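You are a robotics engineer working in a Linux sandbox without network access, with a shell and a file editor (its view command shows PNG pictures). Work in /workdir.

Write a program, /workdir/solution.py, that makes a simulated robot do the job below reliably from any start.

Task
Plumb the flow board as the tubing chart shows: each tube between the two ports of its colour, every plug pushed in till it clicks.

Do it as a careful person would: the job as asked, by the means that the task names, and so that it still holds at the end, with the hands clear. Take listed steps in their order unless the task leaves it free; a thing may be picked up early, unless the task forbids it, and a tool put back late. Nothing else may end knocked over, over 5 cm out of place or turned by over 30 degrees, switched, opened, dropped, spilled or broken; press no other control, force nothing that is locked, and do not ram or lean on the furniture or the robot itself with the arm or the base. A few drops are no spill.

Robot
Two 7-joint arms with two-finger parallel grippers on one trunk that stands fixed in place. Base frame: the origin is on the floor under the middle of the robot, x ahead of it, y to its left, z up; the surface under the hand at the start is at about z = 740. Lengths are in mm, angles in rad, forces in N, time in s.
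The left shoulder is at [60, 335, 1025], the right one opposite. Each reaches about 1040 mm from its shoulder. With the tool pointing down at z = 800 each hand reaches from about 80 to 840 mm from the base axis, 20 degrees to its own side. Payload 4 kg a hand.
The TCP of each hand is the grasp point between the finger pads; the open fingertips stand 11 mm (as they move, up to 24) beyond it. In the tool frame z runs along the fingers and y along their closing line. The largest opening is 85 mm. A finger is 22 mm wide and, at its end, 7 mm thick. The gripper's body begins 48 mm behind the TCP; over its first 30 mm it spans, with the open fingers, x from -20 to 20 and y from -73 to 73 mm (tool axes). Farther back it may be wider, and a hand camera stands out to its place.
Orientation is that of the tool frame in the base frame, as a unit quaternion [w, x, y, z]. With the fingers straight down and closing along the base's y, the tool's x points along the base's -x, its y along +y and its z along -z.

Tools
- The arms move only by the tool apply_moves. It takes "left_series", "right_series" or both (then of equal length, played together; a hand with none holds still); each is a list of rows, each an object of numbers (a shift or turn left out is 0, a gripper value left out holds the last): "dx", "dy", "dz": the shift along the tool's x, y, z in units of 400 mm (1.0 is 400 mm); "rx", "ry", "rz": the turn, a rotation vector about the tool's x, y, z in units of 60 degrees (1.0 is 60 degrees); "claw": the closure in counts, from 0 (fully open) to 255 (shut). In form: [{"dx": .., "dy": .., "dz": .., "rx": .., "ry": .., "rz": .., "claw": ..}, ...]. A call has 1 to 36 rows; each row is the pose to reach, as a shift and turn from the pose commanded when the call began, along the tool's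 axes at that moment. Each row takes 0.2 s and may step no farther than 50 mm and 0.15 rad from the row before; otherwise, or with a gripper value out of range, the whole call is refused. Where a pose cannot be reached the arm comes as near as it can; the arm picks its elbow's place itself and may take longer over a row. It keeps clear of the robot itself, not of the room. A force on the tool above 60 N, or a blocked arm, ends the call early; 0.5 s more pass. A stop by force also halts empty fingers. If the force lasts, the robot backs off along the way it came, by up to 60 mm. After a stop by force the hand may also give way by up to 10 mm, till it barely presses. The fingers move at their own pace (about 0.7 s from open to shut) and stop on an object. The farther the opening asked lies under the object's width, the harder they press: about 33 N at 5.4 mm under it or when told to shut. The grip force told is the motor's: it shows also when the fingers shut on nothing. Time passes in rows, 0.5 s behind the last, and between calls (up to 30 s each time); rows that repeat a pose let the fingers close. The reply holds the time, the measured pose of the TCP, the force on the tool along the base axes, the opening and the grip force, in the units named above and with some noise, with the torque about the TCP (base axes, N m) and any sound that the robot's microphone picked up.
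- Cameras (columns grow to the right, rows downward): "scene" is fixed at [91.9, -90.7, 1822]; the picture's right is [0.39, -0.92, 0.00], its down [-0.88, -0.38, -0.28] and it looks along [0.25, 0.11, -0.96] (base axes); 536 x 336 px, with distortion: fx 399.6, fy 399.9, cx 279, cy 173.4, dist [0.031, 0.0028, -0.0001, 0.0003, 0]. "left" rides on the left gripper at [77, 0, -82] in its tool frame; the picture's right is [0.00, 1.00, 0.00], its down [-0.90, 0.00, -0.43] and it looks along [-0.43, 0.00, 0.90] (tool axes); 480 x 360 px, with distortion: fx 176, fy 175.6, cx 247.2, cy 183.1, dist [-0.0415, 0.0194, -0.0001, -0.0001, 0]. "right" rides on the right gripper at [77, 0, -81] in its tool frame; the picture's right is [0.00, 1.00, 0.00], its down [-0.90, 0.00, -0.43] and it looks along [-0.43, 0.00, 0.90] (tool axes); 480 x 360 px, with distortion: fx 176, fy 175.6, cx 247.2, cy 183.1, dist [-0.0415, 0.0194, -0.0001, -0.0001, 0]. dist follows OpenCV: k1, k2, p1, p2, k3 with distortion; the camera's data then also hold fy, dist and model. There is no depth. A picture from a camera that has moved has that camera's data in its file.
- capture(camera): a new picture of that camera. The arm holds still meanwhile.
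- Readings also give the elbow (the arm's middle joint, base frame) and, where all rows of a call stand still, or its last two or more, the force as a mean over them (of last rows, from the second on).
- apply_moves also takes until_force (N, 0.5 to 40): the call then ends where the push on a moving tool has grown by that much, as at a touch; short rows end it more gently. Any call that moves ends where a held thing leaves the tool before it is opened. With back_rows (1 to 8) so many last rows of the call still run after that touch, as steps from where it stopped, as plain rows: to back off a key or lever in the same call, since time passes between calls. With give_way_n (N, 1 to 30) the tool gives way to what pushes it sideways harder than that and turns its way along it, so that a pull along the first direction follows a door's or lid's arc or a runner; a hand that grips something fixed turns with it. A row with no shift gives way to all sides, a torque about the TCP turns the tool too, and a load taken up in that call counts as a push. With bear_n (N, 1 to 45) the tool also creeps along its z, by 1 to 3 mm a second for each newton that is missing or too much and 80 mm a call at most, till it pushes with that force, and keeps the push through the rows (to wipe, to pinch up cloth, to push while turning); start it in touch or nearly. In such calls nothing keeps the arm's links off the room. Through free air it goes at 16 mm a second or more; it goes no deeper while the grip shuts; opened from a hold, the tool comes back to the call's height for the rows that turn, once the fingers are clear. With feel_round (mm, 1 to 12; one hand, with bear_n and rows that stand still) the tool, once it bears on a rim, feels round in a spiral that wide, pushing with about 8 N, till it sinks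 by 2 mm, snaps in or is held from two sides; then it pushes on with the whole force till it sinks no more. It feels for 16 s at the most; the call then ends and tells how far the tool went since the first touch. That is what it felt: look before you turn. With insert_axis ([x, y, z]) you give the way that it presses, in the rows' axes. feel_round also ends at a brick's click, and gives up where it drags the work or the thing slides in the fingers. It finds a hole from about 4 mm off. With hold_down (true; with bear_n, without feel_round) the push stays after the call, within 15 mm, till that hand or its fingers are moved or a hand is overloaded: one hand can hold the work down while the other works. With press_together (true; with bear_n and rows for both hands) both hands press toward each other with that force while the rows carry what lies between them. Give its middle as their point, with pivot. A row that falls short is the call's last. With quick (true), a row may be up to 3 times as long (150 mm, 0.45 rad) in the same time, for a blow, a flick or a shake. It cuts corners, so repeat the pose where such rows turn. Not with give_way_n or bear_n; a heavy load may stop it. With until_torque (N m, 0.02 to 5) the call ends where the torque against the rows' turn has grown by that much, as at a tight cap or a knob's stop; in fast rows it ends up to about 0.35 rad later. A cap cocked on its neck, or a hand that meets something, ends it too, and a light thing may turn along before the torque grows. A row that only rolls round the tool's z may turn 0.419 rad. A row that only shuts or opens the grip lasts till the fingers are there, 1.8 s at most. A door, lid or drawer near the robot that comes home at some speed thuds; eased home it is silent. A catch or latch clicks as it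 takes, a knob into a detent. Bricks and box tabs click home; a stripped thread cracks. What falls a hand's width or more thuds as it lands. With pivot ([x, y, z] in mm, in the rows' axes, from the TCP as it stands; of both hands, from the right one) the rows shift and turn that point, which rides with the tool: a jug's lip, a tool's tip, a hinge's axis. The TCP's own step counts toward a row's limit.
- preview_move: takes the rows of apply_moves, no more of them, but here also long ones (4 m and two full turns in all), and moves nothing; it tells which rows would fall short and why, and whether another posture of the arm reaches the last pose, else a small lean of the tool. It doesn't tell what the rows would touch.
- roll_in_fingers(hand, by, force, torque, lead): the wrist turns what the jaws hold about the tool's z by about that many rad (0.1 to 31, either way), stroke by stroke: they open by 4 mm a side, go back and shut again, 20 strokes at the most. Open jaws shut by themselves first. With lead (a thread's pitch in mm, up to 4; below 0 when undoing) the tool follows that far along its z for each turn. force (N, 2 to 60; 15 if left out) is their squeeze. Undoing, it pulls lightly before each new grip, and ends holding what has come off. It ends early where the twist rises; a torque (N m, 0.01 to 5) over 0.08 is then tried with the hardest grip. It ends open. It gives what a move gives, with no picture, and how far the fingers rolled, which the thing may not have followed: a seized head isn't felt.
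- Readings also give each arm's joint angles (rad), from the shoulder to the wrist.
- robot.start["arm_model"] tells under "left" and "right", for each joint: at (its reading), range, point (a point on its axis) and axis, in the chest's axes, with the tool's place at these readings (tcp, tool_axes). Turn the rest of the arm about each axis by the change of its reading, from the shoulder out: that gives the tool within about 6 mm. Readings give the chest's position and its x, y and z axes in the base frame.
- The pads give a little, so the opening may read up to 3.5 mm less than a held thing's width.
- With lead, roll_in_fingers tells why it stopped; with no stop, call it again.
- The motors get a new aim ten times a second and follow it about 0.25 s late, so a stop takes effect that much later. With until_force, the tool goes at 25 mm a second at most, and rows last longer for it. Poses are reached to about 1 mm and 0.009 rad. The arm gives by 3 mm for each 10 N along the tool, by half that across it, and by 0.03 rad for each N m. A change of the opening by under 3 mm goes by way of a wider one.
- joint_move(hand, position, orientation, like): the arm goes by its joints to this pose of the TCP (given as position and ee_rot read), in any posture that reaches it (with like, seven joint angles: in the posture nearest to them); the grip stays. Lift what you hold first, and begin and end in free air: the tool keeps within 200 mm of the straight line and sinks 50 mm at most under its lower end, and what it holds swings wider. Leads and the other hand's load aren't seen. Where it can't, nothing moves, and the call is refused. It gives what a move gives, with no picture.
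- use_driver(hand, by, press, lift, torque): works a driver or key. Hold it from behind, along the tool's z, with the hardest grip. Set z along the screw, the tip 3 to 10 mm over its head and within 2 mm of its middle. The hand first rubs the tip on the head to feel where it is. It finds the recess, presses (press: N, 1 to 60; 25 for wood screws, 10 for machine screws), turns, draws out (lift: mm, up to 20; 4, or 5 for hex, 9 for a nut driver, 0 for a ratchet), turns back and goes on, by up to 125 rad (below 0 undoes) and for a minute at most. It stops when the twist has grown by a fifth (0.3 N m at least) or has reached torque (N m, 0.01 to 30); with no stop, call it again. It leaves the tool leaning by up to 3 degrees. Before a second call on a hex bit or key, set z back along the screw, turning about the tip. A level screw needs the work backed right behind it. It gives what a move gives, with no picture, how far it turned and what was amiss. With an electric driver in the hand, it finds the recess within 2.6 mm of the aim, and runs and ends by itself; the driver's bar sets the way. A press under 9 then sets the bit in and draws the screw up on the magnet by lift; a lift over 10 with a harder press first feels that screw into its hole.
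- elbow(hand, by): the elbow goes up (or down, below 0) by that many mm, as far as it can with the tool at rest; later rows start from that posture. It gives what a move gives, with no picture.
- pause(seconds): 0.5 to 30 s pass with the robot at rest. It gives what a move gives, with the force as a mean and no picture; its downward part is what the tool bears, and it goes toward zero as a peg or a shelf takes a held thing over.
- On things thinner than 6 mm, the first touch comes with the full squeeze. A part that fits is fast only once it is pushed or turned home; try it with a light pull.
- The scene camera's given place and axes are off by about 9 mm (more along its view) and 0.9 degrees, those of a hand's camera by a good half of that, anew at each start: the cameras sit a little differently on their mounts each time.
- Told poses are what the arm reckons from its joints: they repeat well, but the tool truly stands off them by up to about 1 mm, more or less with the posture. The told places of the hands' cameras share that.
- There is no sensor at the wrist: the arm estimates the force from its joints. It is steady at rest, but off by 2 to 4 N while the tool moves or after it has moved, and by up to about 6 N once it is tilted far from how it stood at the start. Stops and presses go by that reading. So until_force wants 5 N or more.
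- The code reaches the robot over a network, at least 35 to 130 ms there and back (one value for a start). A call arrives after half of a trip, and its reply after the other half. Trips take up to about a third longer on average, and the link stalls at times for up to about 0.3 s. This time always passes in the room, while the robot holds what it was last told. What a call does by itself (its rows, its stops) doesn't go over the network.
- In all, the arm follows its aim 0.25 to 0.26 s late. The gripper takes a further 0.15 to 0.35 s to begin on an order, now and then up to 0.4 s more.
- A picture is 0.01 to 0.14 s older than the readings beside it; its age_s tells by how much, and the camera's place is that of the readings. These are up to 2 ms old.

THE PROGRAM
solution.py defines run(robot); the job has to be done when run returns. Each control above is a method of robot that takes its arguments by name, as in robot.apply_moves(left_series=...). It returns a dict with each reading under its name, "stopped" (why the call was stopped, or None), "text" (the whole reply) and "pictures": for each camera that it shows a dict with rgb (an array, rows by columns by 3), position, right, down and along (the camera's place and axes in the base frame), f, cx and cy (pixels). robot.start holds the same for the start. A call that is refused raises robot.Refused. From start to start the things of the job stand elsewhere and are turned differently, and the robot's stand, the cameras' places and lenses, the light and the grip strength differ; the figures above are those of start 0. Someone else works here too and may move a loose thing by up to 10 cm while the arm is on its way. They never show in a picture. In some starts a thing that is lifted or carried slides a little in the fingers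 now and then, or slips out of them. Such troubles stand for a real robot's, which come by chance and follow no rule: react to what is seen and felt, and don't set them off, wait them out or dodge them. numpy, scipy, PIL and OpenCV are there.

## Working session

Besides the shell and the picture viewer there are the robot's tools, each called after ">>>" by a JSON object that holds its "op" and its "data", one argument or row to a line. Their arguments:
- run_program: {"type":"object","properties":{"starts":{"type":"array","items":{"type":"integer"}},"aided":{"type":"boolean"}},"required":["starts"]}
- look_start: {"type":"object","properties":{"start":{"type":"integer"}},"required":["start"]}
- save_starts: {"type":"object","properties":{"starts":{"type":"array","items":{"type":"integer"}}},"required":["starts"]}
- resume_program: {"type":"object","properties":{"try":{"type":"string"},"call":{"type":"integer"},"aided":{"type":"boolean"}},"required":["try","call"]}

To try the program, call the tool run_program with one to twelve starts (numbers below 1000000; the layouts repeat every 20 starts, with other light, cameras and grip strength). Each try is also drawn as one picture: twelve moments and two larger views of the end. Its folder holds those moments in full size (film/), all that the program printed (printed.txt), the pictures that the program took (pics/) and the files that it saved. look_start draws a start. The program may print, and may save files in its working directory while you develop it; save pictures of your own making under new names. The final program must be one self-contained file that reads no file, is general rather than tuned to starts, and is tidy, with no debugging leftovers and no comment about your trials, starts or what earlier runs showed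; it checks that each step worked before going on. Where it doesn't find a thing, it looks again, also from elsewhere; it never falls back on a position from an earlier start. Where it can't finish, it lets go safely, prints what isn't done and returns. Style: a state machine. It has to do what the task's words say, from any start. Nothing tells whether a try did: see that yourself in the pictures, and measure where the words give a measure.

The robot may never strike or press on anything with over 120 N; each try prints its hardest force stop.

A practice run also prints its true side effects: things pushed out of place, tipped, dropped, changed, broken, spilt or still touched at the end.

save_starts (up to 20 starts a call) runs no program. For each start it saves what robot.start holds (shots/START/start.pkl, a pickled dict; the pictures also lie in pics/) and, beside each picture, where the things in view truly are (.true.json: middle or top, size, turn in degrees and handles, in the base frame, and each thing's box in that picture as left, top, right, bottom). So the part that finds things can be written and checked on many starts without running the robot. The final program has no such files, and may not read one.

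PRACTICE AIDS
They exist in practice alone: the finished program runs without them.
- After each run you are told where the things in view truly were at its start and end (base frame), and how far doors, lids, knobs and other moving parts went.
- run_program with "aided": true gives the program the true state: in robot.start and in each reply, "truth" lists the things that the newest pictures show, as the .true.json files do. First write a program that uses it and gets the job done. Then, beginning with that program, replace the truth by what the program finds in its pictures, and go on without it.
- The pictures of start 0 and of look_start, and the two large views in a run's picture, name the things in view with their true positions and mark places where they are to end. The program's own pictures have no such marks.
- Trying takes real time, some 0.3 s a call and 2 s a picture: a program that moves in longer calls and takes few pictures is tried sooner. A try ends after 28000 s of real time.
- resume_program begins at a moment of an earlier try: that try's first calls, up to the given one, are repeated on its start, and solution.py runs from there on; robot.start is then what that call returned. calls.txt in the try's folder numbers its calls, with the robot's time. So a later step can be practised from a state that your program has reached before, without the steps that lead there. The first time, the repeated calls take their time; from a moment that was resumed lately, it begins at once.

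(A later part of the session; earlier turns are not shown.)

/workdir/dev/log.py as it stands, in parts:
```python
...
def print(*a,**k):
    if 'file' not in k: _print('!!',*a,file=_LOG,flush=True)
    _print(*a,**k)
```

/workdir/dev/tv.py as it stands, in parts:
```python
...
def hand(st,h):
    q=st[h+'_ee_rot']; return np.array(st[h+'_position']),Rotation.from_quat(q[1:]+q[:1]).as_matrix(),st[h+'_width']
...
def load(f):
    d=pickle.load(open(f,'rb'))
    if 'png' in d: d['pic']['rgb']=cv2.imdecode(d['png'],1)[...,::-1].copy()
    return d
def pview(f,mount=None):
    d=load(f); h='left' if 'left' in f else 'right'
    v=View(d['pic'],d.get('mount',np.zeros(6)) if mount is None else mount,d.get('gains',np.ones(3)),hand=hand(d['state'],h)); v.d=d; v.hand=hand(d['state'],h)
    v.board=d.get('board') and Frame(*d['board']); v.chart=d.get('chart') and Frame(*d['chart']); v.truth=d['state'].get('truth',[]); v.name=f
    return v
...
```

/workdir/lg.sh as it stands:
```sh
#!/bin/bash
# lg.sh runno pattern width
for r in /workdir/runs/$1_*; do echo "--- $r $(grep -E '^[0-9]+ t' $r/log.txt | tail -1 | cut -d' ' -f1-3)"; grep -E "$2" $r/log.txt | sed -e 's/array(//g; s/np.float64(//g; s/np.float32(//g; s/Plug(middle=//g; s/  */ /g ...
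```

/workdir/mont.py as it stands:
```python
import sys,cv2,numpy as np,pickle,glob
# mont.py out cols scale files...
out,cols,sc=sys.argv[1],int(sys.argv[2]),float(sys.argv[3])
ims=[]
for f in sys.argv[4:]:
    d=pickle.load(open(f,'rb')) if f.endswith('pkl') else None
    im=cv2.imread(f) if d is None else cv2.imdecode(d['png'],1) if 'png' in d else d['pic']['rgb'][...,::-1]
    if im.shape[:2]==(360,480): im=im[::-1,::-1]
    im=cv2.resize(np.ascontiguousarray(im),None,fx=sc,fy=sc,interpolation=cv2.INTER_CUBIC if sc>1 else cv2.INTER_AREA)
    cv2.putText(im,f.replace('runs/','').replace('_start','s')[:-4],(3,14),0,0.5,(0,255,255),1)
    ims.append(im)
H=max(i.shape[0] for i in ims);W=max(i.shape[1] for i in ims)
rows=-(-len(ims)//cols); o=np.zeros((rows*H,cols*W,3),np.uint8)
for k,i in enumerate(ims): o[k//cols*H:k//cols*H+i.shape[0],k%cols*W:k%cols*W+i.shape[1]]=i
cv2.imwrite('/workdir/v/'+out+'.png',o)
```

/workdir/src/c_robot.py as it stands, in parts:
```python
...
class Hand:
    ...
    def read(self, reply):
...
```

```bash
cd /workdir; cat > dev/inhand.py <<'E'
exec(open('dev/tv.py').read())
for run in sorted(glob.glob(f'runs/{sys.argv[1]}_*')):
    for f in sorted(glob.glob(run+'/c*.pkl')):
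        d=pickle.load(open(f,'rb'))
        if not d.get('plug'): continue
        col=d['colour']; P,A,w=hand(d['state'],'left' if 'left' in f else 'right'); m,a=d['plug']
        T=[t for t in d['state']['truth'] if t['name']==col+' tube plug']
        if not T: continue
        t=min(T,key=lambda t:np.linalg.norm(t['centre']-P))
        print(f[14:-4],d['step'][:4],col[:3],w,'m',m[::2].round(1),'sl%.0f'%np.degrees(np.arctan2(a[0],a[2])),'err',((t['centre']-P)@A-m).round(1),'tilt',t['tilt'],'%.0f'%np.degrees(np.arccos(abs((A@a)[2]))))
E
python dev/inhand.py 019 | sed 's/  */ /g'; ./lg.sh 019 '!!|felt|pushed' 120
```

```text
0/c046_left PICK bla 13.5 m [-1.6 25. ] sl46 err [-2.1 0.6 1.6] tilt 45 46
0/c060_right CATC bla 13.5 m [ 3.1 19.5] sl40 err [-0.1 -0.2 0.9] tilt 5 4
0/c063_left PLUG bla 13.5 m [-1.6 25. ] sl46 err [-0.6 0.8 1.2] tilt 2 0
0/c074_right PLUG bla 13.5 m [ 3.1 19.5] sl40 err [0.7 0.2 1.5] tilt 0 0
0/c096_left PICK gre 13.5 m [-1.1 24.8] sl60 err [-1.5 0.1 0.1] tilt 42 60
0/c110_right CATC gre 13.5 m [ 3.6 20.5] sl39 err [0.6 0.3 0.1] tilt 5 6
0/c126_left CATC gre 14.0 m [ 2.8 18.3] sl28 err [2.4 0.9 4.8] tilt 41 37
0/c129_left PLUG gre 14.0 m [ 2.8 18.3] sl28 err [2.6 0.9 4.9] tilt 4 0
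0/c135_left PLUG gre 14.0 m [ 2.8 18.3] sl28 err [2.5 0. 5.5] tilt 2 0
0/c142_right PLUG gre 13.5 m [ 3.6 20.5] sl39 err [0.1 0.6 0.3] tilt 1 0
0/c164_right PICK blu 13.5 m [-1.3 25.3] sl42 err [ 0.5 -0. 1.4] tilt 43 42
0/c178_left CATC blu 13.5 m [ 3.2 19. ] sl39 err [ 0.8 1.1 -0.5] tilt 7 6
0/c181_left PLUG blu 13.5 m [ 3.2 19. ] sl39 err [1.8 0.4 0.2] tilt 1 0
0/c192_right PLUG blu 13.5 m [-1.3 25.3] sl42 err [ 0.6 -0.1 1.2] tilt 1 0
0/c202_right PLUG blu 13.5 m [-1.3 25.3] sl42 err [-1. 0.5 -0.4] tilt 1 0
11/c045_left PICK bla 13.7 m [-1.8 24.9] sl43 err [-1.1 0. -1.4] tilt 42 43
11/c077_right CATC bla 14.1 m [ 3.8 19.7] sl40 err [ 0.5 -0.7 0.6] tilt 4 3
11/c080_left PLUG bla 13.7 m [-1.8 24.9] sl43 err [-0.9 0.1 -1.5] tilt 1 0
11/c092_right PLUG bla 14.1 m [ 3.8 19.7] sl40 err [0.5 0.7 1.6] tilt 1 0
11/c115_left PICK gre 13.7 m [-2.2 24.4] sl42 err [-0.7 -0.2 -0.2] tilt 42 42
11/c129_right CATC gre 14.1 m [ 3.5 19.7] sl39 err [ 0.7 -0. 0.7] tilt 5 7
11/c132_left PLUG gre 13.7 m [-2.2 24.4] sl42 err [-0.5 0.2 -0.8] tilt 0 0
11/c144_right PLUG gre 13.7 m [ 3.5 19.7] sl39 err [0.7 0.2 0.1] tilt 3 0
11/c168_right PICK blu 13.7 m [-1.5 24.9] sl41 err [ 0.3 -0.7 0.9] tilt 42 41
11/c182_left CATC blu 14.1 m [ 3.7 20.4] sl40 err [ 0.2 0. -0.2] tilt 7 6
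14/c045_left PICK bla 13.7 m [-1.2 24.8] sl46 err [-0.7 -0.4 1. ] tilt 42 46
14/c066_right CATC bla 14.0 m [ 3.6 19.8] sl39 err [ 0.7 -0.1 0. ] tilt 6 7
14/c069_left PLUG bla 13.7 m [-1.2 24.8] sl46 err [-0.5 -0. 1.8] tilt 3 0
14/c076_left PLUG bla 13.7 m [-1.2 24.8] sl46 err [-0.1 -0. 0.8] tilt 3 0
14/c083_right PLUG bla 14.0 m [ 3.6 19.8] sl39 err [ 1.2 0. -0.3] tilt 0 0
14/c106_left PICK gre 13.7 m [-1.3 25.1] sl71 err [-1.5 -0.4 0.6] tilt 42 70
14/c130_right CATC gre 14.0 m [ 2.5 20. ] sl39 err [ 0.4 0.2 -0.5] tilt 4 3
14/c146_left CATC gre 14.4 m [ 2.8 19.8] sl33 err [ 0. -1.7 11.5] tilt 44 32
14/c149_left PLUG gre 14.4 m [ 2.8 19.8] sl33 err [ 0.5 -1.5 11.1] tilt 15 0
14/c155_left PLUG gre 15.2 m [ 2.8 19.8] sl33 err [-1. -2.9 10.4] tilt 25 0
5/c047_left PICK bla 13.7 m [-1.9 19. ] sl-106 err [-0.4 1.2 0.9] tilt 90 74
5/c060_right CATC bla 14.1 m [ 3.3 19.8] sl39 err [0.4 0. 0.4] tilt 4 3
5/c077_left CATC bla 13.7 m [ 3.6 19.7] sl48 err [-1.8 0.3 3.6] tilt 4 9
5/c080_left PLUG bla 13.7 m [ 3.6 19.7] sl48 err [-1.2 0.7 3.3] tilt 5 0
5/c086_left PLUG bla 13.7 m [ 3.6 19.7] sl48 err [-1.1 -0.1 3.5] tilt 5 0
5/c095_right PLUG bla 14.1 m [ 3.3 19.8] sl39 err [ 0.4 0.2 -0.8] tilt 1 0
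5/c117_left PICK gre 13.7 m [-1.9 25. ] sl46 err [-1. -0. 1.3] tilt 42 45
5/c131_right CATC gre 13.7 m [ 3.9 19.6] sl40 err [ 0.5 -0.4 0.9] tilt 6 3
5/c134_left PLUG gre 13.7 m [-1.9 25. ] sl46 err [0. 0.5 1.9] tilt 3 0
5/c146_right PLUG gre 13.7 m [ 3.9 19.6] sl40 err [0.5 0.1 0.3] tilt 2 0
5/c169_right PICK blu 13.7 m [-2.3 18.5] sl-91 err [0.6 0.9 0.6] tilt 90 89
5/c182_left CATC blu 14.1 m [ 6.1 20.6] sl39 err [-0.7 -0.2 0.3] tilt 4 3
5/c199_right CATC blu 14.1 m [ 4. 20.] sl46 err [ 1.3 -0.7 2.6] tilt 5 10
5/c202_left PLUG blu 14.1 m [ 6.1 20.6] sl39 err [-0.7 0.2 0.1] tilt 1 0
5/c214_right PLUG blu 14.1 m [ 4. 20.] sl46 err [ 1.2 -0.4 3.3] tilt 5 0
5/c220_right PLUG blu 14.1 m [ 4. 20.] sl46 err [0.7 0.1 3.4] tilt 5 0
8/c046_left PICK bla 14.0 m [-1.4 25. ] sl43 err [-0.1 -0.5 0.5] tilt 42 43
8/c078_right CATC bla 13.5 m [ 1.5 22.7] sl39 err [-0.1 -0.3 -0.9] tilt 4 0
8/c081_left PLUG bla 13.5 m [-1.4 25. ] sl43 err [-0.1 0.6 -0.1] tilt 1 0
8/c092_right PLUG bla 13.5 m [ 1.5 22.7] sl39 err [ 1. -1.1 -1.2] tilt 4 0
8/c115_left PICK gre 14.0 m [-1.5 24.9] sl45 err [0.7 0.7 0.5] tilt 42 45
8/c129_right CATC gre 14.0 m [ 3.8 20.4] sl38 err [ 0.5 -0.3 0.2] tilt 6 9
8/c132_left PLUG gre 13.5 m [-1.5 24.9] sl45 err [0.7 0. 0.9] tilt 3 0
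8/c138_left PLUG gre 13.5 m [-1.5 24.9] sl45 err [0.8 0.3 0.9] tilt 1 1
8/c147_right PLUG gre 13.5 m [ 3.8 20.4] sl38 err [ 0.7 -1.1 -0.3] tilt 1 0
8/c169_right PICK blu 13.5 m [-2.5 18.7] sl-90 err [-0.3 -0.2 -0.6] tilt 94 90
8/c181_left CATC blu 14.0 m [ 3.5 19.3] sl40 err [ 0.4 0.5 -0.2] tilt 2 3
8/c198_right CATC blu 13.5 m [ 3.9 19.6] sl45 err [ 0.6 -0.3 3.7] tilt 1 6
8/c201_left PLUG blu 14.0 m [ 3.5 19.3] sl40 err [ 0.7 -0.2 -0.1] tilt 1 0
--- /workdir/runs/019_start0 209 t345.2 r729
 # pushed [ 0.39 0.07 -9.35] snap
 # pushed [-0.84 -0.41 -8.64] snap
 # pushed [ 0.88 -0.47 3.68] 
 # felt [ 0.44 0.79 -5.25]
 # pushed [ 0.44 0.79 -5.25] snap
 # pushed [-1.07 0.22 -9.71] snap
 # pushed [-0.07 -0.76 -9.82] snap
 # pushed [-0.62 0.43 -9.68] 
 # felt [ -1.74 0.84 -10.79]
 # pushed [ -1.37 1.33 -13.06] 
!! plug_in (blue): the plug didn't click
--- /workdir/runs/019_start11 184 t304.0 r571
 # pushed [ 1.38 -0.65 -11.58] snap
 # pushed [ 1.37 -0.25 -9.35] snap
 # pushed [ 1.14 -0.43 -11.21] snap
 # pushed [ 1.06 0.94 -9.01] snap
!! plug_in (blue): the plug slipped out of the left hand
--- /workdir/runs/019_start14 160 t261.8 r523
 # pushed [ 0.05 -0.61 -0.72] 
 # felt [ -0.35 0.33 -10.26]
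 # pushed [ -0.35 0.33 -10.26] snap
 # pushed [-0.68 0.25 -9.29] snap
 # pushed [ 3.12 -0.83 6.73] 
 # felt [-0.16 -2.08 -0.95]
 # pushed [ 1.47 -1.61 -3.41] 
!! plug_in (green): the plug didn't click
--- /workdir/runs/019_start16 48 t86.1 r117
!! pick_up (black): no plug of this tube is to be seen
--- /workdir/runs/019_start5 225 t362.6 r688
 # pushed [0.38 0.18 0.67] 
 # felt [ 1.24 2.89 -5. ]
 # pushed [ 1.26 2.68 -7.25] snap
 # pushed [ 0.65 0.09 -9.42] snap
 # pushed [ 0.17 0.12 -9.35] snap
 # pushed [ 0.67 -0.44 -8.23] snap
 # pushed [ -0.27 -0.23 -10.51] snap
 # pushed [0.87 0.37 2.38] 
 # felt [ 1.44 -2.69 -2.93]
 # pushed [ 1.54 -2.79 -3.24] 
!! plug_in (blue): the plug didn't click
--- /workdir/runs/019_start8 202 t327.5 r660
 # pushed [-0.34 0.27 -9.75] snap
 # pushed [-1.51 0.61 -9.26] snap
 # pushed [ 0.84 -0.18 0.41] 
 # felt [-0.69 0.8 -6.08]
 # pushed [-0.5 0.45 -8.96] snap
 # pushed [-1.37 0.24 -9.41] snap
!! plug_in (blue): the plug slipped out of the left hand
```

```bash
cd /workdir && for s in 8 11 0; do tail -9 runs/019_start$s/log.txt | sed 's/q\[[^]]*\]//g' | cut -c1-330; echo; done; python mont.py a 3 1.0 runs/019_start8/c201* runs/019_start8/c19[0-4]*right.pkl runs/019_start11/c17[5-7]* runs/019_start0/c181* runs/019_start0/c192* runs/019_start0/c202* runs/019_start5/c220*; python -c "
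import cv2;print(cv2.imread('/workdir/runs/019_start8/film.png').shape,cv2.imread('/workdir/runs/019_start8/film/00_0s.png').shape)"
```

```text
197 t316.4 r627 moves | R [414.6, 70.7, 984.8] h-80 l39 F[1, -2, 0] w13.5 g42   
   # held Plug(middle=array([ 3.86,  0.  , 19.65]), axis=array([0.71, 0.  , 0.71]), score=0.0) True
198 t316.4 r627 capture c198_right
== PLUG_IN blue after call 198
199 t321.4 r641 moves | L [313.5, 56.3, 1007.6] h73 l36 F[-1, 1, -2] w14.0 g42  | R [319.0, -106.7, 1015.9] h-71 l45 F[-1, -1, -1] w13.5 g42   
200 t325.2 r651 moves | L [303.3, 46.4, 852.4] h70 l40 F[-1, 2, -1] w14.0 g41  | R [303.4, -133.4, 902.1] h-70 l45 F[-2, -1, -2] w13.5 g42   
201 t325.2 r652 capture c201_left
202 t327.5 r660 moves | L [307.1, 49.3, 843.0] h70 l41 F[1, 10, 44] w2.1 g37   
!! plug_in (blue): the plug slipped out of the left hand

   # now Plug(middle=array([373.14, -73.27, 956.18]), axis=array([-0.05, -0.1 , -0.99]), score=np.float64(0.782608695652174)) Plug(middle=array([373.42, -72.34, 956.37]), axis=array([-0.05, -0.11, -0.99]), score=np.float64(0.9130434782608695)) 0.989182331735822
180 t294.3 r546 moves | L [375.0, -61.3, 972.9] h80 l46 F[0, 0, -1] w26.3 g0   
181 t295.8 r548 moves | L [375.0, -61.3, 972.9] h80 l46 F[0, 0, -1] w14.1 g38   
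   # held Plug(middle=array([ 3.74,  0.  , 20.44]), axis=array([ 0.64, -0.  ,  0.77]), score=0.0) True
182 t295.8 r549 capture c182_left
== PLUG_IN blue after call 182
183 t301.0 r563 moves | L [334.7, 34.8, 957.8] h70 l40 F[-1, 0, -2] w13.7 g38  | R [335.3, -150.5, 1010.5] h-71 l41 F[0, 0, -2] w13.7 g38   
184 t304.0 r571 moves | L [332.8, 36.3, 853.9] h70 l40 F[-1, -1, 1] w1.9 g38  | R [335.9, -149.5, 902.5] h-70 l42 F[2, 2, -2] w13.7 g38   
!! plug_in (blue): the plug slipped out of the left hand

206 t342.5 r718 moves | R [394.8, 3.9, 812.0] h-74 l42 F[-1, -10, 22] w14.0 g33   
   # press [ -1.5    1.12 -11.43] 7.100000000000023 [-0.8 -9.5 22. ]
207 t343.5 r721 moves | R [395.1, 3.9, 810.6] h-74 l43 F[-2, -9, 28] w14.0 g33   
   # press [ -1.28   1.28 -12.74] 9.700000000000045 [-1.7 -9.  27.5]
208 t344.5 r725 moves | R [395.1, 3.8, 810.2] h-74 l43 F[-3, -10, 34] w14.0 g33   
   # press [ -1.37   1.33 -13.06] 13.300000000000068 [-2.7 -9.7 33.8]
   # pushed [ -1.37   1.33 -13.06] 
209 t345.2 r729 moves | R [395.2, 4.4, 810.8] h-74 l42 F[2, -5, 10] w14.0 g33   
!! plug_in (blue): the plug didn't click

(1000, 1280, 3) (400, 640, 3)
```

View /workdir/v/a.png

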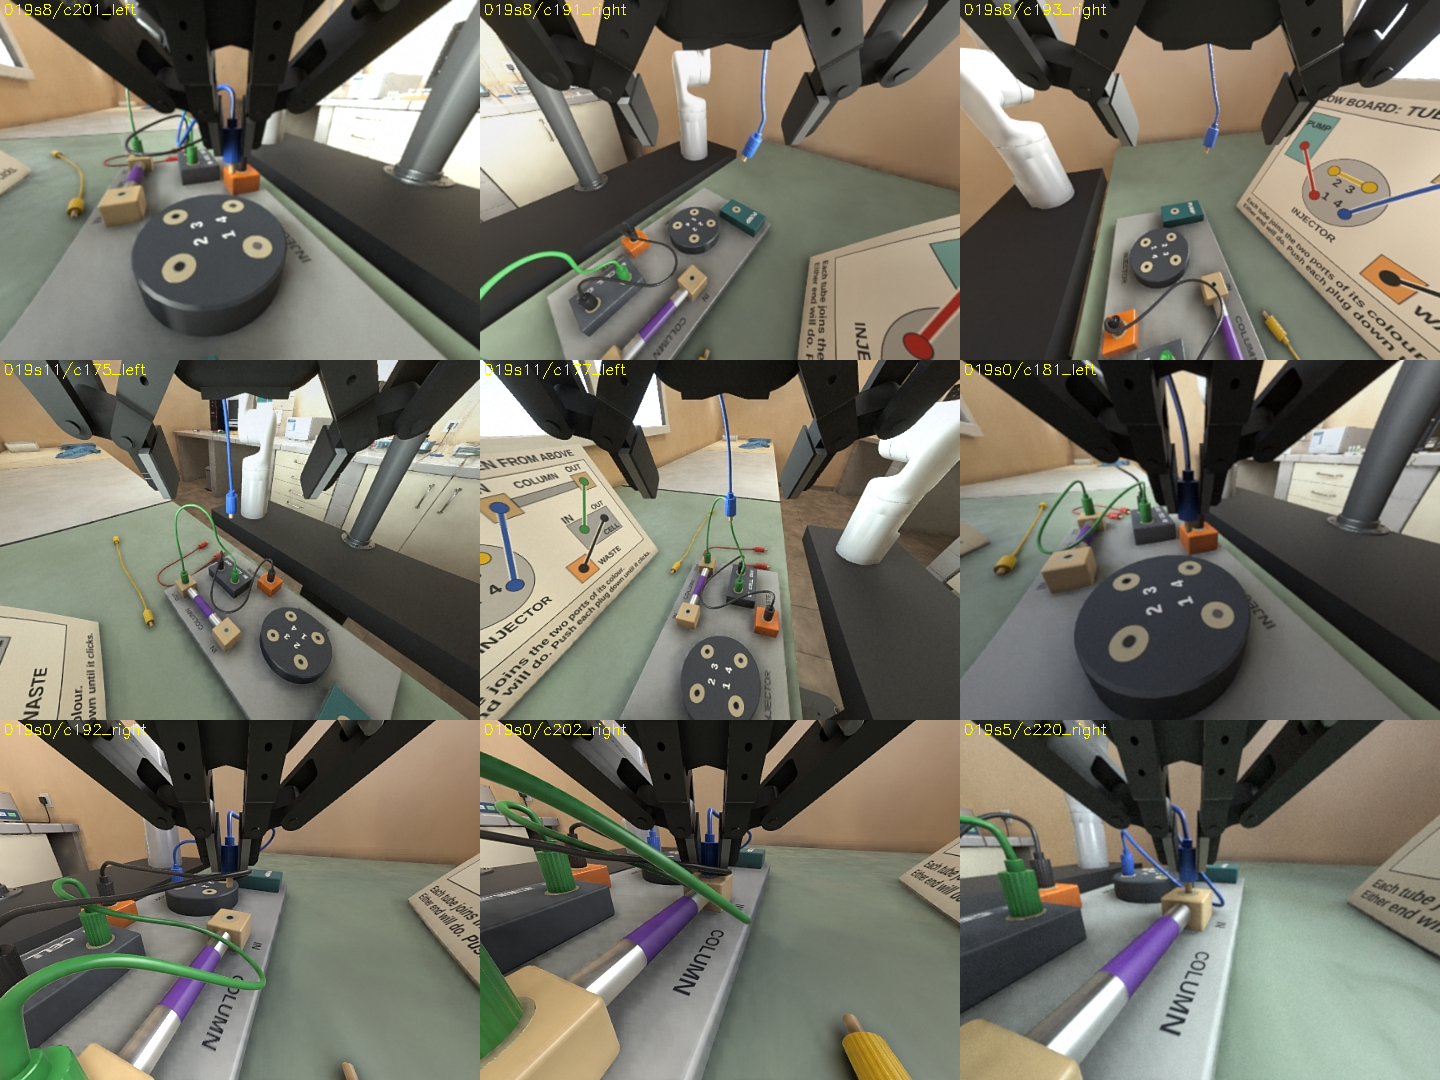

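```bash
cd /workdir && cat > dev/catches.py <<'E'
exec(open('dev/tv.py').read())
import re
def catches(no):
  for run in sorted(glob.glob(f'runs/{no}_*')):
    L=open(run+'/log.txt').read().split('\n'); caps=[]
    for i,l in enumerate(L):
        m=re.search(r'capture (c\d+_\w+)',l)
        if m: caps.append(m.group(1))
        if l.startswith('   # now'):
            nums=[np.array(eval(x)) for x in re.findall(r'array\((\[.*?\])\)',l)]
            nxt=[re.search(r'capture (c\d+_\w+)',x) for x in L[i:i+6]]; nxt=[x.group(1) for x in nxt if x]
            yield run,[f'{run}/{c}.pkl' for c in caps[-3:]+nxt[:1]],nums,any('# held' in x for x in L[i:i+4])
def low(v): 
    T=[t for t in v.truth if t['name']==v.d['colour']+' tube plug']; t=min(T,key=lambda t:t['centre'][2]); return np.array(t['centre']),t['tilt']
if len(sys.argv)>1:
  for run,fs,(m,a,m2,a2),held in catches(sys.argv[1]):
    vs=[pview(f) for f in fs]; t=[low(v) for v in vs]
    print(run[14:],fs[2].split('/')[-1][:6],vs[0].d['colour'][:3],m.round(),a,'err',(m-t[1][0]).round(1),'tilt',t[1][1],'%.0f'%np.degrees(np.arccos(-a[2])),'sw %.0f push %.0f/%.0f'%(np.linalg.norm(t[1][0]-t[0][0]),np.linalg.norm(t[2][0]-t[1][0]),np.linalg.norm(m2-m)),*(['close',t[3][0]-t[2][0],t[3][1]] if held else []))
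E
python dev/catches.py 019 | sed 's/  */ /g; s/\. / /g; s/\.\]/]/g'; python mont.py a 4 0.8 runs/019_start14/c1{39,41,43,46}* runs/019_start5/c0{70,72,74,77}*  runs/019_start16/c0{34,37,41,44,45}*; grep -A30 "== PICK" runs/019_start16/log.txt | sed -e 's/array(//g; s/np.float64(//g; s/Plug(middle=//g; s/  */ /g; s/\(\.[0-9][0-9]\)[0-9]*/\1/g' | cut -c1-200
```

```text
0 c057_r bla [372 60 959] [-0.05 0.05 -1 ] err [ 1.3 -0.8 0.7] tilt 6 0 sw 0 push 0/1 close [1 0 0] 5
0 c107_r gre [372 68 969] [-0.05 0.08 -1 ] err [1.4 0.2 0.6] tilt 7 0 sw 0 push 0/0 close [1 0 0] 5
0 c123_l gre [404 -78 975] [-0.49 -0.5 -0.71] err [-0.9 -2.3 0.1] tilt 46 45 sw 0 push 0/2 close [ 0 -4 -3] 41
0 c175_l blu [374 -74 957] [-0.05 -0.09 -0.99] err [-0.8 -1 -0.2] tilt 7 8 sw 0 push 0/1 close [0 0 0] 7
11 c056_r bla [379 62 957] [ 0.01 0.57 -0.82] err [-2.6 -6.7 -3.1] tilt 6 35 sw 0 push 0/24
11 c065_r bla [381 67 961] [-0.24 -0.77 -0.59] err [-1.4 -2.4 1.1] tilt 6 54 sw 0 push 30/32
11 c074_r bla [374 69 960] [-0.09 0.08 -0.99] err [-0.4 0.2 0.9] tilt 7 8 sw 0 push 0/1 close [0 0 0] 4
11 c126_r gre [375 59 959] [-0.05 0.11 -0.99] err [-0.4 0.4 0.9] tilt 5 8 sw 0 push 0/1 close [-1 0 0] 5
11 c179_l blu [373 -73 956] [-0.05 -0.1 -0.99] err [-0.9 -0.3 0.2] tilt 7 8 sw 0 push 0/1 close [-1 0 0] 7
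14 c054_r bla [376 95 937] [ 0.11 0.52 -0.85] err [ 3.4 25.7 -20.9] tilt 7 32 sw 0 push 0/7
14 c063_r bla [373 71 959] [-0.07 0.09 -0.99] err [-0.1 1.5 0.5] tilt 7 8 sw 0 push 0/0 close [0 1 0] 6
14 c127_r gre [381 70 976] [-0.02 0.05 -1 ] err [ 0.3 1.5 -0 ] tilt 4 0 sw 0 push 0/2 close [0 1 0] 4
14 c143_l gre [405 -79 979] [-0.7 -0.32 -0.64] err [ 0.6 -0.3 0.6] tilt 51 50 sw 0 push 0/2 close [ -3 -10 -4] 44
5 c057_r bla [459 48 983] [-0.05 0.04 -1 ] err [-0.1 0.1 0.3] tilt 6 0 sw 0 push 0/1 close [0 0 0] 4
5 c074_l bla [482 -82 969] [-0.37 0.19 -0.91] err [0.5 1.3 0.6] tilt 26 24 sw 0 push 0/0 close [ 0 -2 -1] 4
5 c128_r gre [467 72 962] [ 0.05 0.07 -1 ] err [ 0.2 -0.2 1.1] tilt 6 0 sw 0 push 0/1 close [0 0 0] 6
5 c179_l blu [453 -46 977] [-0.08 -0.03 -1 ] err [ 0.6 1.4 -0.2] tilt 5 0 sw 0 push 3/3 close [-1 0 0] 4
5 c196_r blu [481 82 969] [-0.33 -0.23 -0.92] err [0.1 0.4 0.1] tilt 24 23 sw 0 push 0/0 close [ 0 1 -3] 5
8 c055_r bla [378 92 946] [-0 0.48 -0.88] err [ 4.1 20.7 -12.9] tilt 7 28 sw 0 push 0/11
8 c064_r bla [374 71 959] [-0.36 -0.77 -0.52] err [-0.3 -0.2 0.3] tilt 7 59 sw 0 push 26/21
8 c075_r bla [370 68 959] [-0.1 0.03 -0.99] err [-0.8 -2.8 1.2] tilt 7 8 sw 0 push 0/4 close [0 0 1] 4
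8 c126_r gre [369 65 960] [-0.04 0.12 -0.99] err [ 0.6 -0.2 0.6] tilt 7 8 sw 0 push 0/2 close [1 0 0] 6
8 c178_l blu [384 -36 974] [-0.07 -0.05 -1 ] err [ 0.7 -0.4 -0.1] tilt 5 0 sw 0 push 0/2 close [1 0 0] 2
8 c195_r blu [412 80 967] [-0.32 -0.13 -0.94] err [ 1.3 -0.9 0 ] tilt 21 20 sw 0 push 0/2 close [ 2 1 -3] 1
== PICK_UP black after call 32
33 t63.6 r84 moves | L [455.8, 180.2, 1069.1] h-0 l0 F[0, 0, 0] w85.2 g0 q[0.4, 0.3, 0.1, 1.5, -0.0, 1.4, -0.3] | R [455.9, -399.6, 1070.4] h0 l0 F[0, 1, -1] w85.2 g0 q[0.0, 0.2, 0.3, 1.5, -0.1, 1.4, 
34 t63.6 r85 capture c034_left
35 t63.6 r87 capture c035_right
 # choices [388.1 , 175.27, 747.33]), axis=[-0.82, 0.57, 0. ]), score=0.57)) 0.56 [16, 16, 16, 16, 16]
 # choices [350.81, 121.06, 747.33]), axis=[-0.81, 0.58, 0. ]), score=0.53)) 0.52 [16, 16, 16, 16, 16]
 # choices [454.92, 6.4 , 792.33]), axis=[0.93, 0.36, 0. ]), score=0.43)) 0.33 [16, 16, 16, 16, 16]
 # choices [432.62, -6.53, 792.33]), axis=[-0.84, -0.54, 0. ]), score=0.38)) 0.36 [16, 16, 16, 16, 16]
 # choices [537.72, 57.61, 792.33]), axis=[ 1. , -0.02, 0. ]), score=0.37)) 0.27 [16, 16, 16, 16, 16]
 # choices [405.41, 75.32, 747.33]), axis=[-0.95, 0.31, 0. ]), score=0.28)) 0.22 [0, 0, 0, 0, 0]
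 # choices [349.26, 117.38, 747.33]), axis=[-0.8, 0.6, 0. ]), score=0.49)) 0.33 [16, 16, 16, 16, 16]
 # choices [386.29, 171.17, 747.33]), axis=[-0.76, 0.64, 0. ]), score=0.46)) 0.26 [16, 16, 16, 16, 16]
 # choices [ 437.06, -258.45, 764.33]), axis=[ 0.99, -0.15, 0. ]), score=0.37)) 0.36 [0, 0, 0, 0, 0]
 # choices [ 498.59, -152.48, 764.33]), axis=[-0.03, 1. , 0. ]), score=0.33)) 0.28 [0, 0, 0, 0, 0]
 # choices [481.89, 95.95, 747.33]), axis=[ 0.7 , -0.72, 0. ]), score=0.30)) 0.20 [12, 8, 6, 8, 0]
 # choices [400.96, 156.53, 747.33]), axis=[ 0.51, -0.86, 0. ]), score=0.30)) 0.14 [16, 16, 16, 16, 16]
 # choices [488.86, 37.6 , 792.33]), axis=[ 0.57, -0.82, 0. ]), score=0.29)) 0.19 [16, 16, 16, 16, 16]
 # choices [487.1 , -22.04, 792.33]), axis=[-0.79, -0.61, 0. ]), score=0.29)) 0.09 [10, 16, 16, 16, 16]
36 t68.1 r93 moves | L [388.1, 174.7, 917.5] h70 l0 F[1, 1, -1] w60.4 g0 q[0.6, 0.3, 0.2, 2.0, -0.1, 0.9, -1.6] 
37 t68.1 r94 capture c037_left
38 t71.5 r97 moves | L [455.6, 180.5, 1069.9] h-0 l0 F[1, 0, 0] w60.4 g0 q[0.4, 0.3, 0.1, 1.5, -0.0, 1.4, -0.3] 
39 t74.3 r100 moves | L [351.2, 120.4, 917.5] h70 l-0 F[1, 0, 1] w60.4 g0 q[0.8, 0.3, 0.2, 2.0, -0.1, 0.9, -1.8] 
40 t74.3 r102 capture c040_left
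41 t77.7 r106 moves | L [455.8, 181.8, 1068.8] h0 l0 F[-1, 0, -1] w60.4 g0 q[0.5, 0.3, 0.2, 1.5, -0.0, 1.4, -0.3] 
42 t80.5 r109 moves | L [432.4, -6.6, 963.4] h70 l-0 F[1, 0, 0] w60.4 g0 q[0.9, 0.5, 0.3, 1.4, -0.2, 1.2, -1.8] 
43 t80.5 r110 capture c043_left
 # choices [428.88, -10.41, 792.42]), axis=[-0.84, -0.54, 0. ]), score=0.35)) 0.32 [16, 16, 16, 16, 16]
44 t80.5 r111 preview_move | L [432.4, -6.6, 963.4] h70 l-0 F[1, 0, 0] w60.4 g0 q[0.9, 0.5, 0.3, 1.4, -0.2, 1.2, -1.8] ['left hand would fall short: row 3, 4, 5, 6, 7, 8 (row 3: joint 6, 7 at its end 
45 t80.5 r111 preview_move | L [432.4, -6.6, 963.4] h70 l-0 F[1, 0, 0] w60.4 g0 q[0.9, 0.5, 0.3, 1.4, -0.2, 1.2, -1.8] ['every row is in reach']
46 t83.2 r113 moves | L [430.0, -10.1, 866.7] h32 l0 F[1, -1, 0] w60.4 g0 q[0.8, 0.6, 0.1, 1.6, -0.1, 0.9, -1.2] 
47 t83.2 r115 capture c047_left[ WARN:0@0.058] global loadsave.cpp:275 findDecoder imread_('runs/019_start16/c041*'): can't open/read file: check file path/integrity
Traceback (most recent call last):
  File "/workdir/mont.py", line 8, in <module>
    if im.shape[:2]==(360,480): im=im[::-1,::-1]
       ^^^^^^^^
AttributeError: 'NoneType' object has no attribute 'shape'
```

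View /workdir/v/a.png

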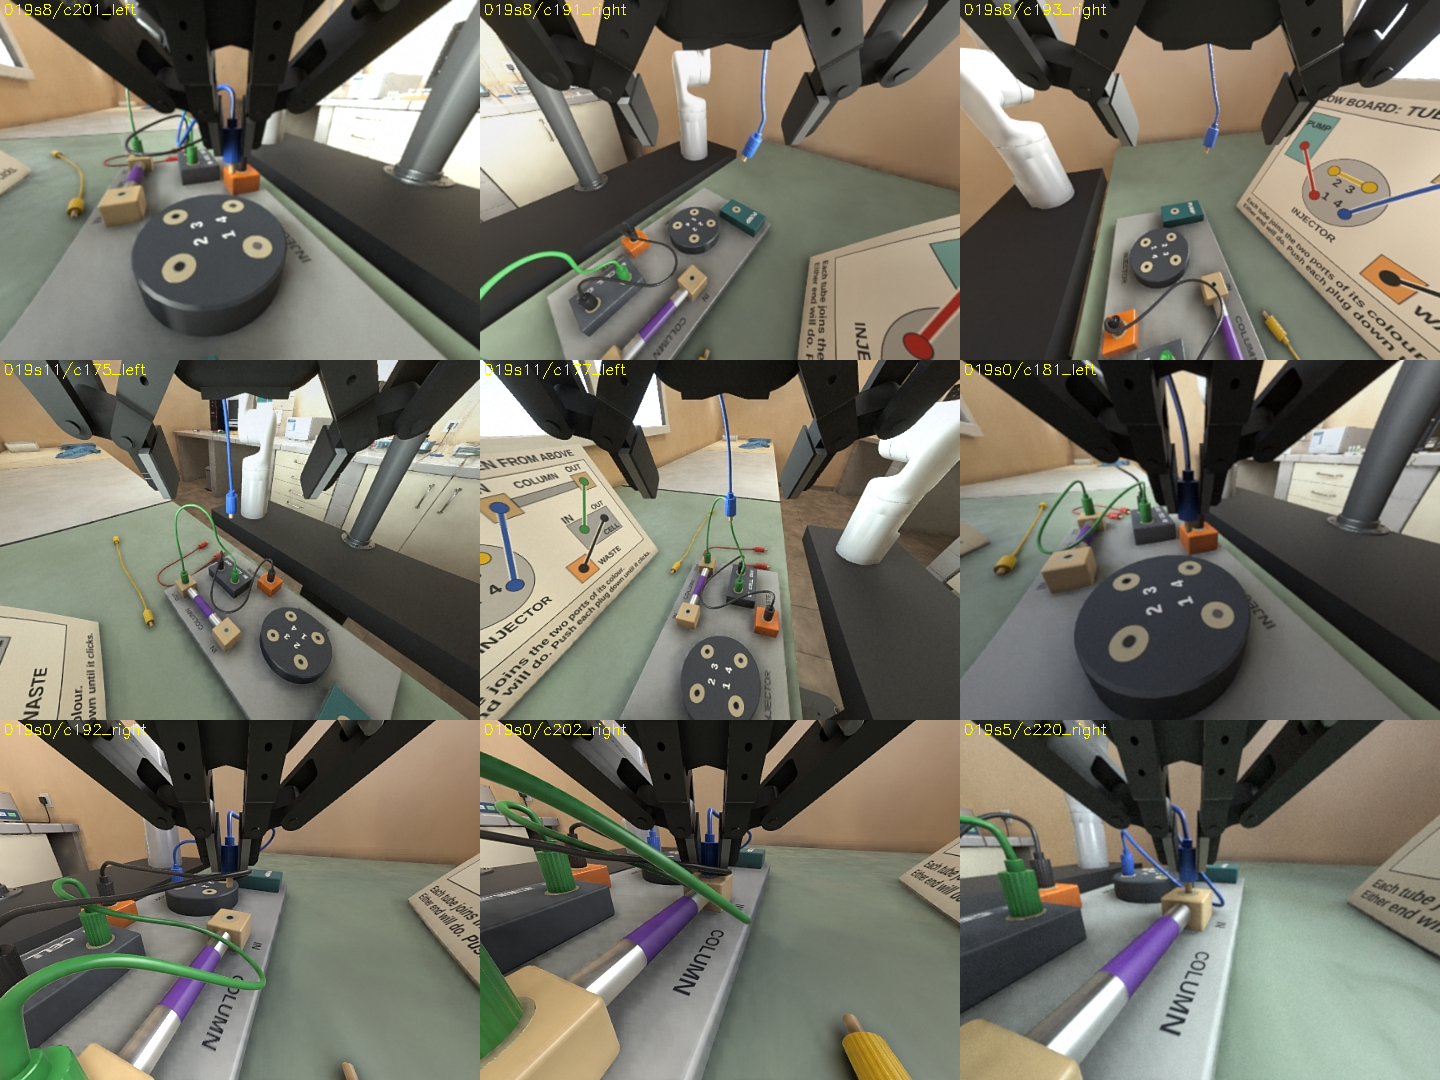

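```bash
cd /workdir && python mont.py a 3 1.0 runs/019_start8/c05[135]* runs/019_start11/c06[13]* runs/019_start14/c050* runs/019_start16/c0{37,40,43}*
```

```text
(no output)
```

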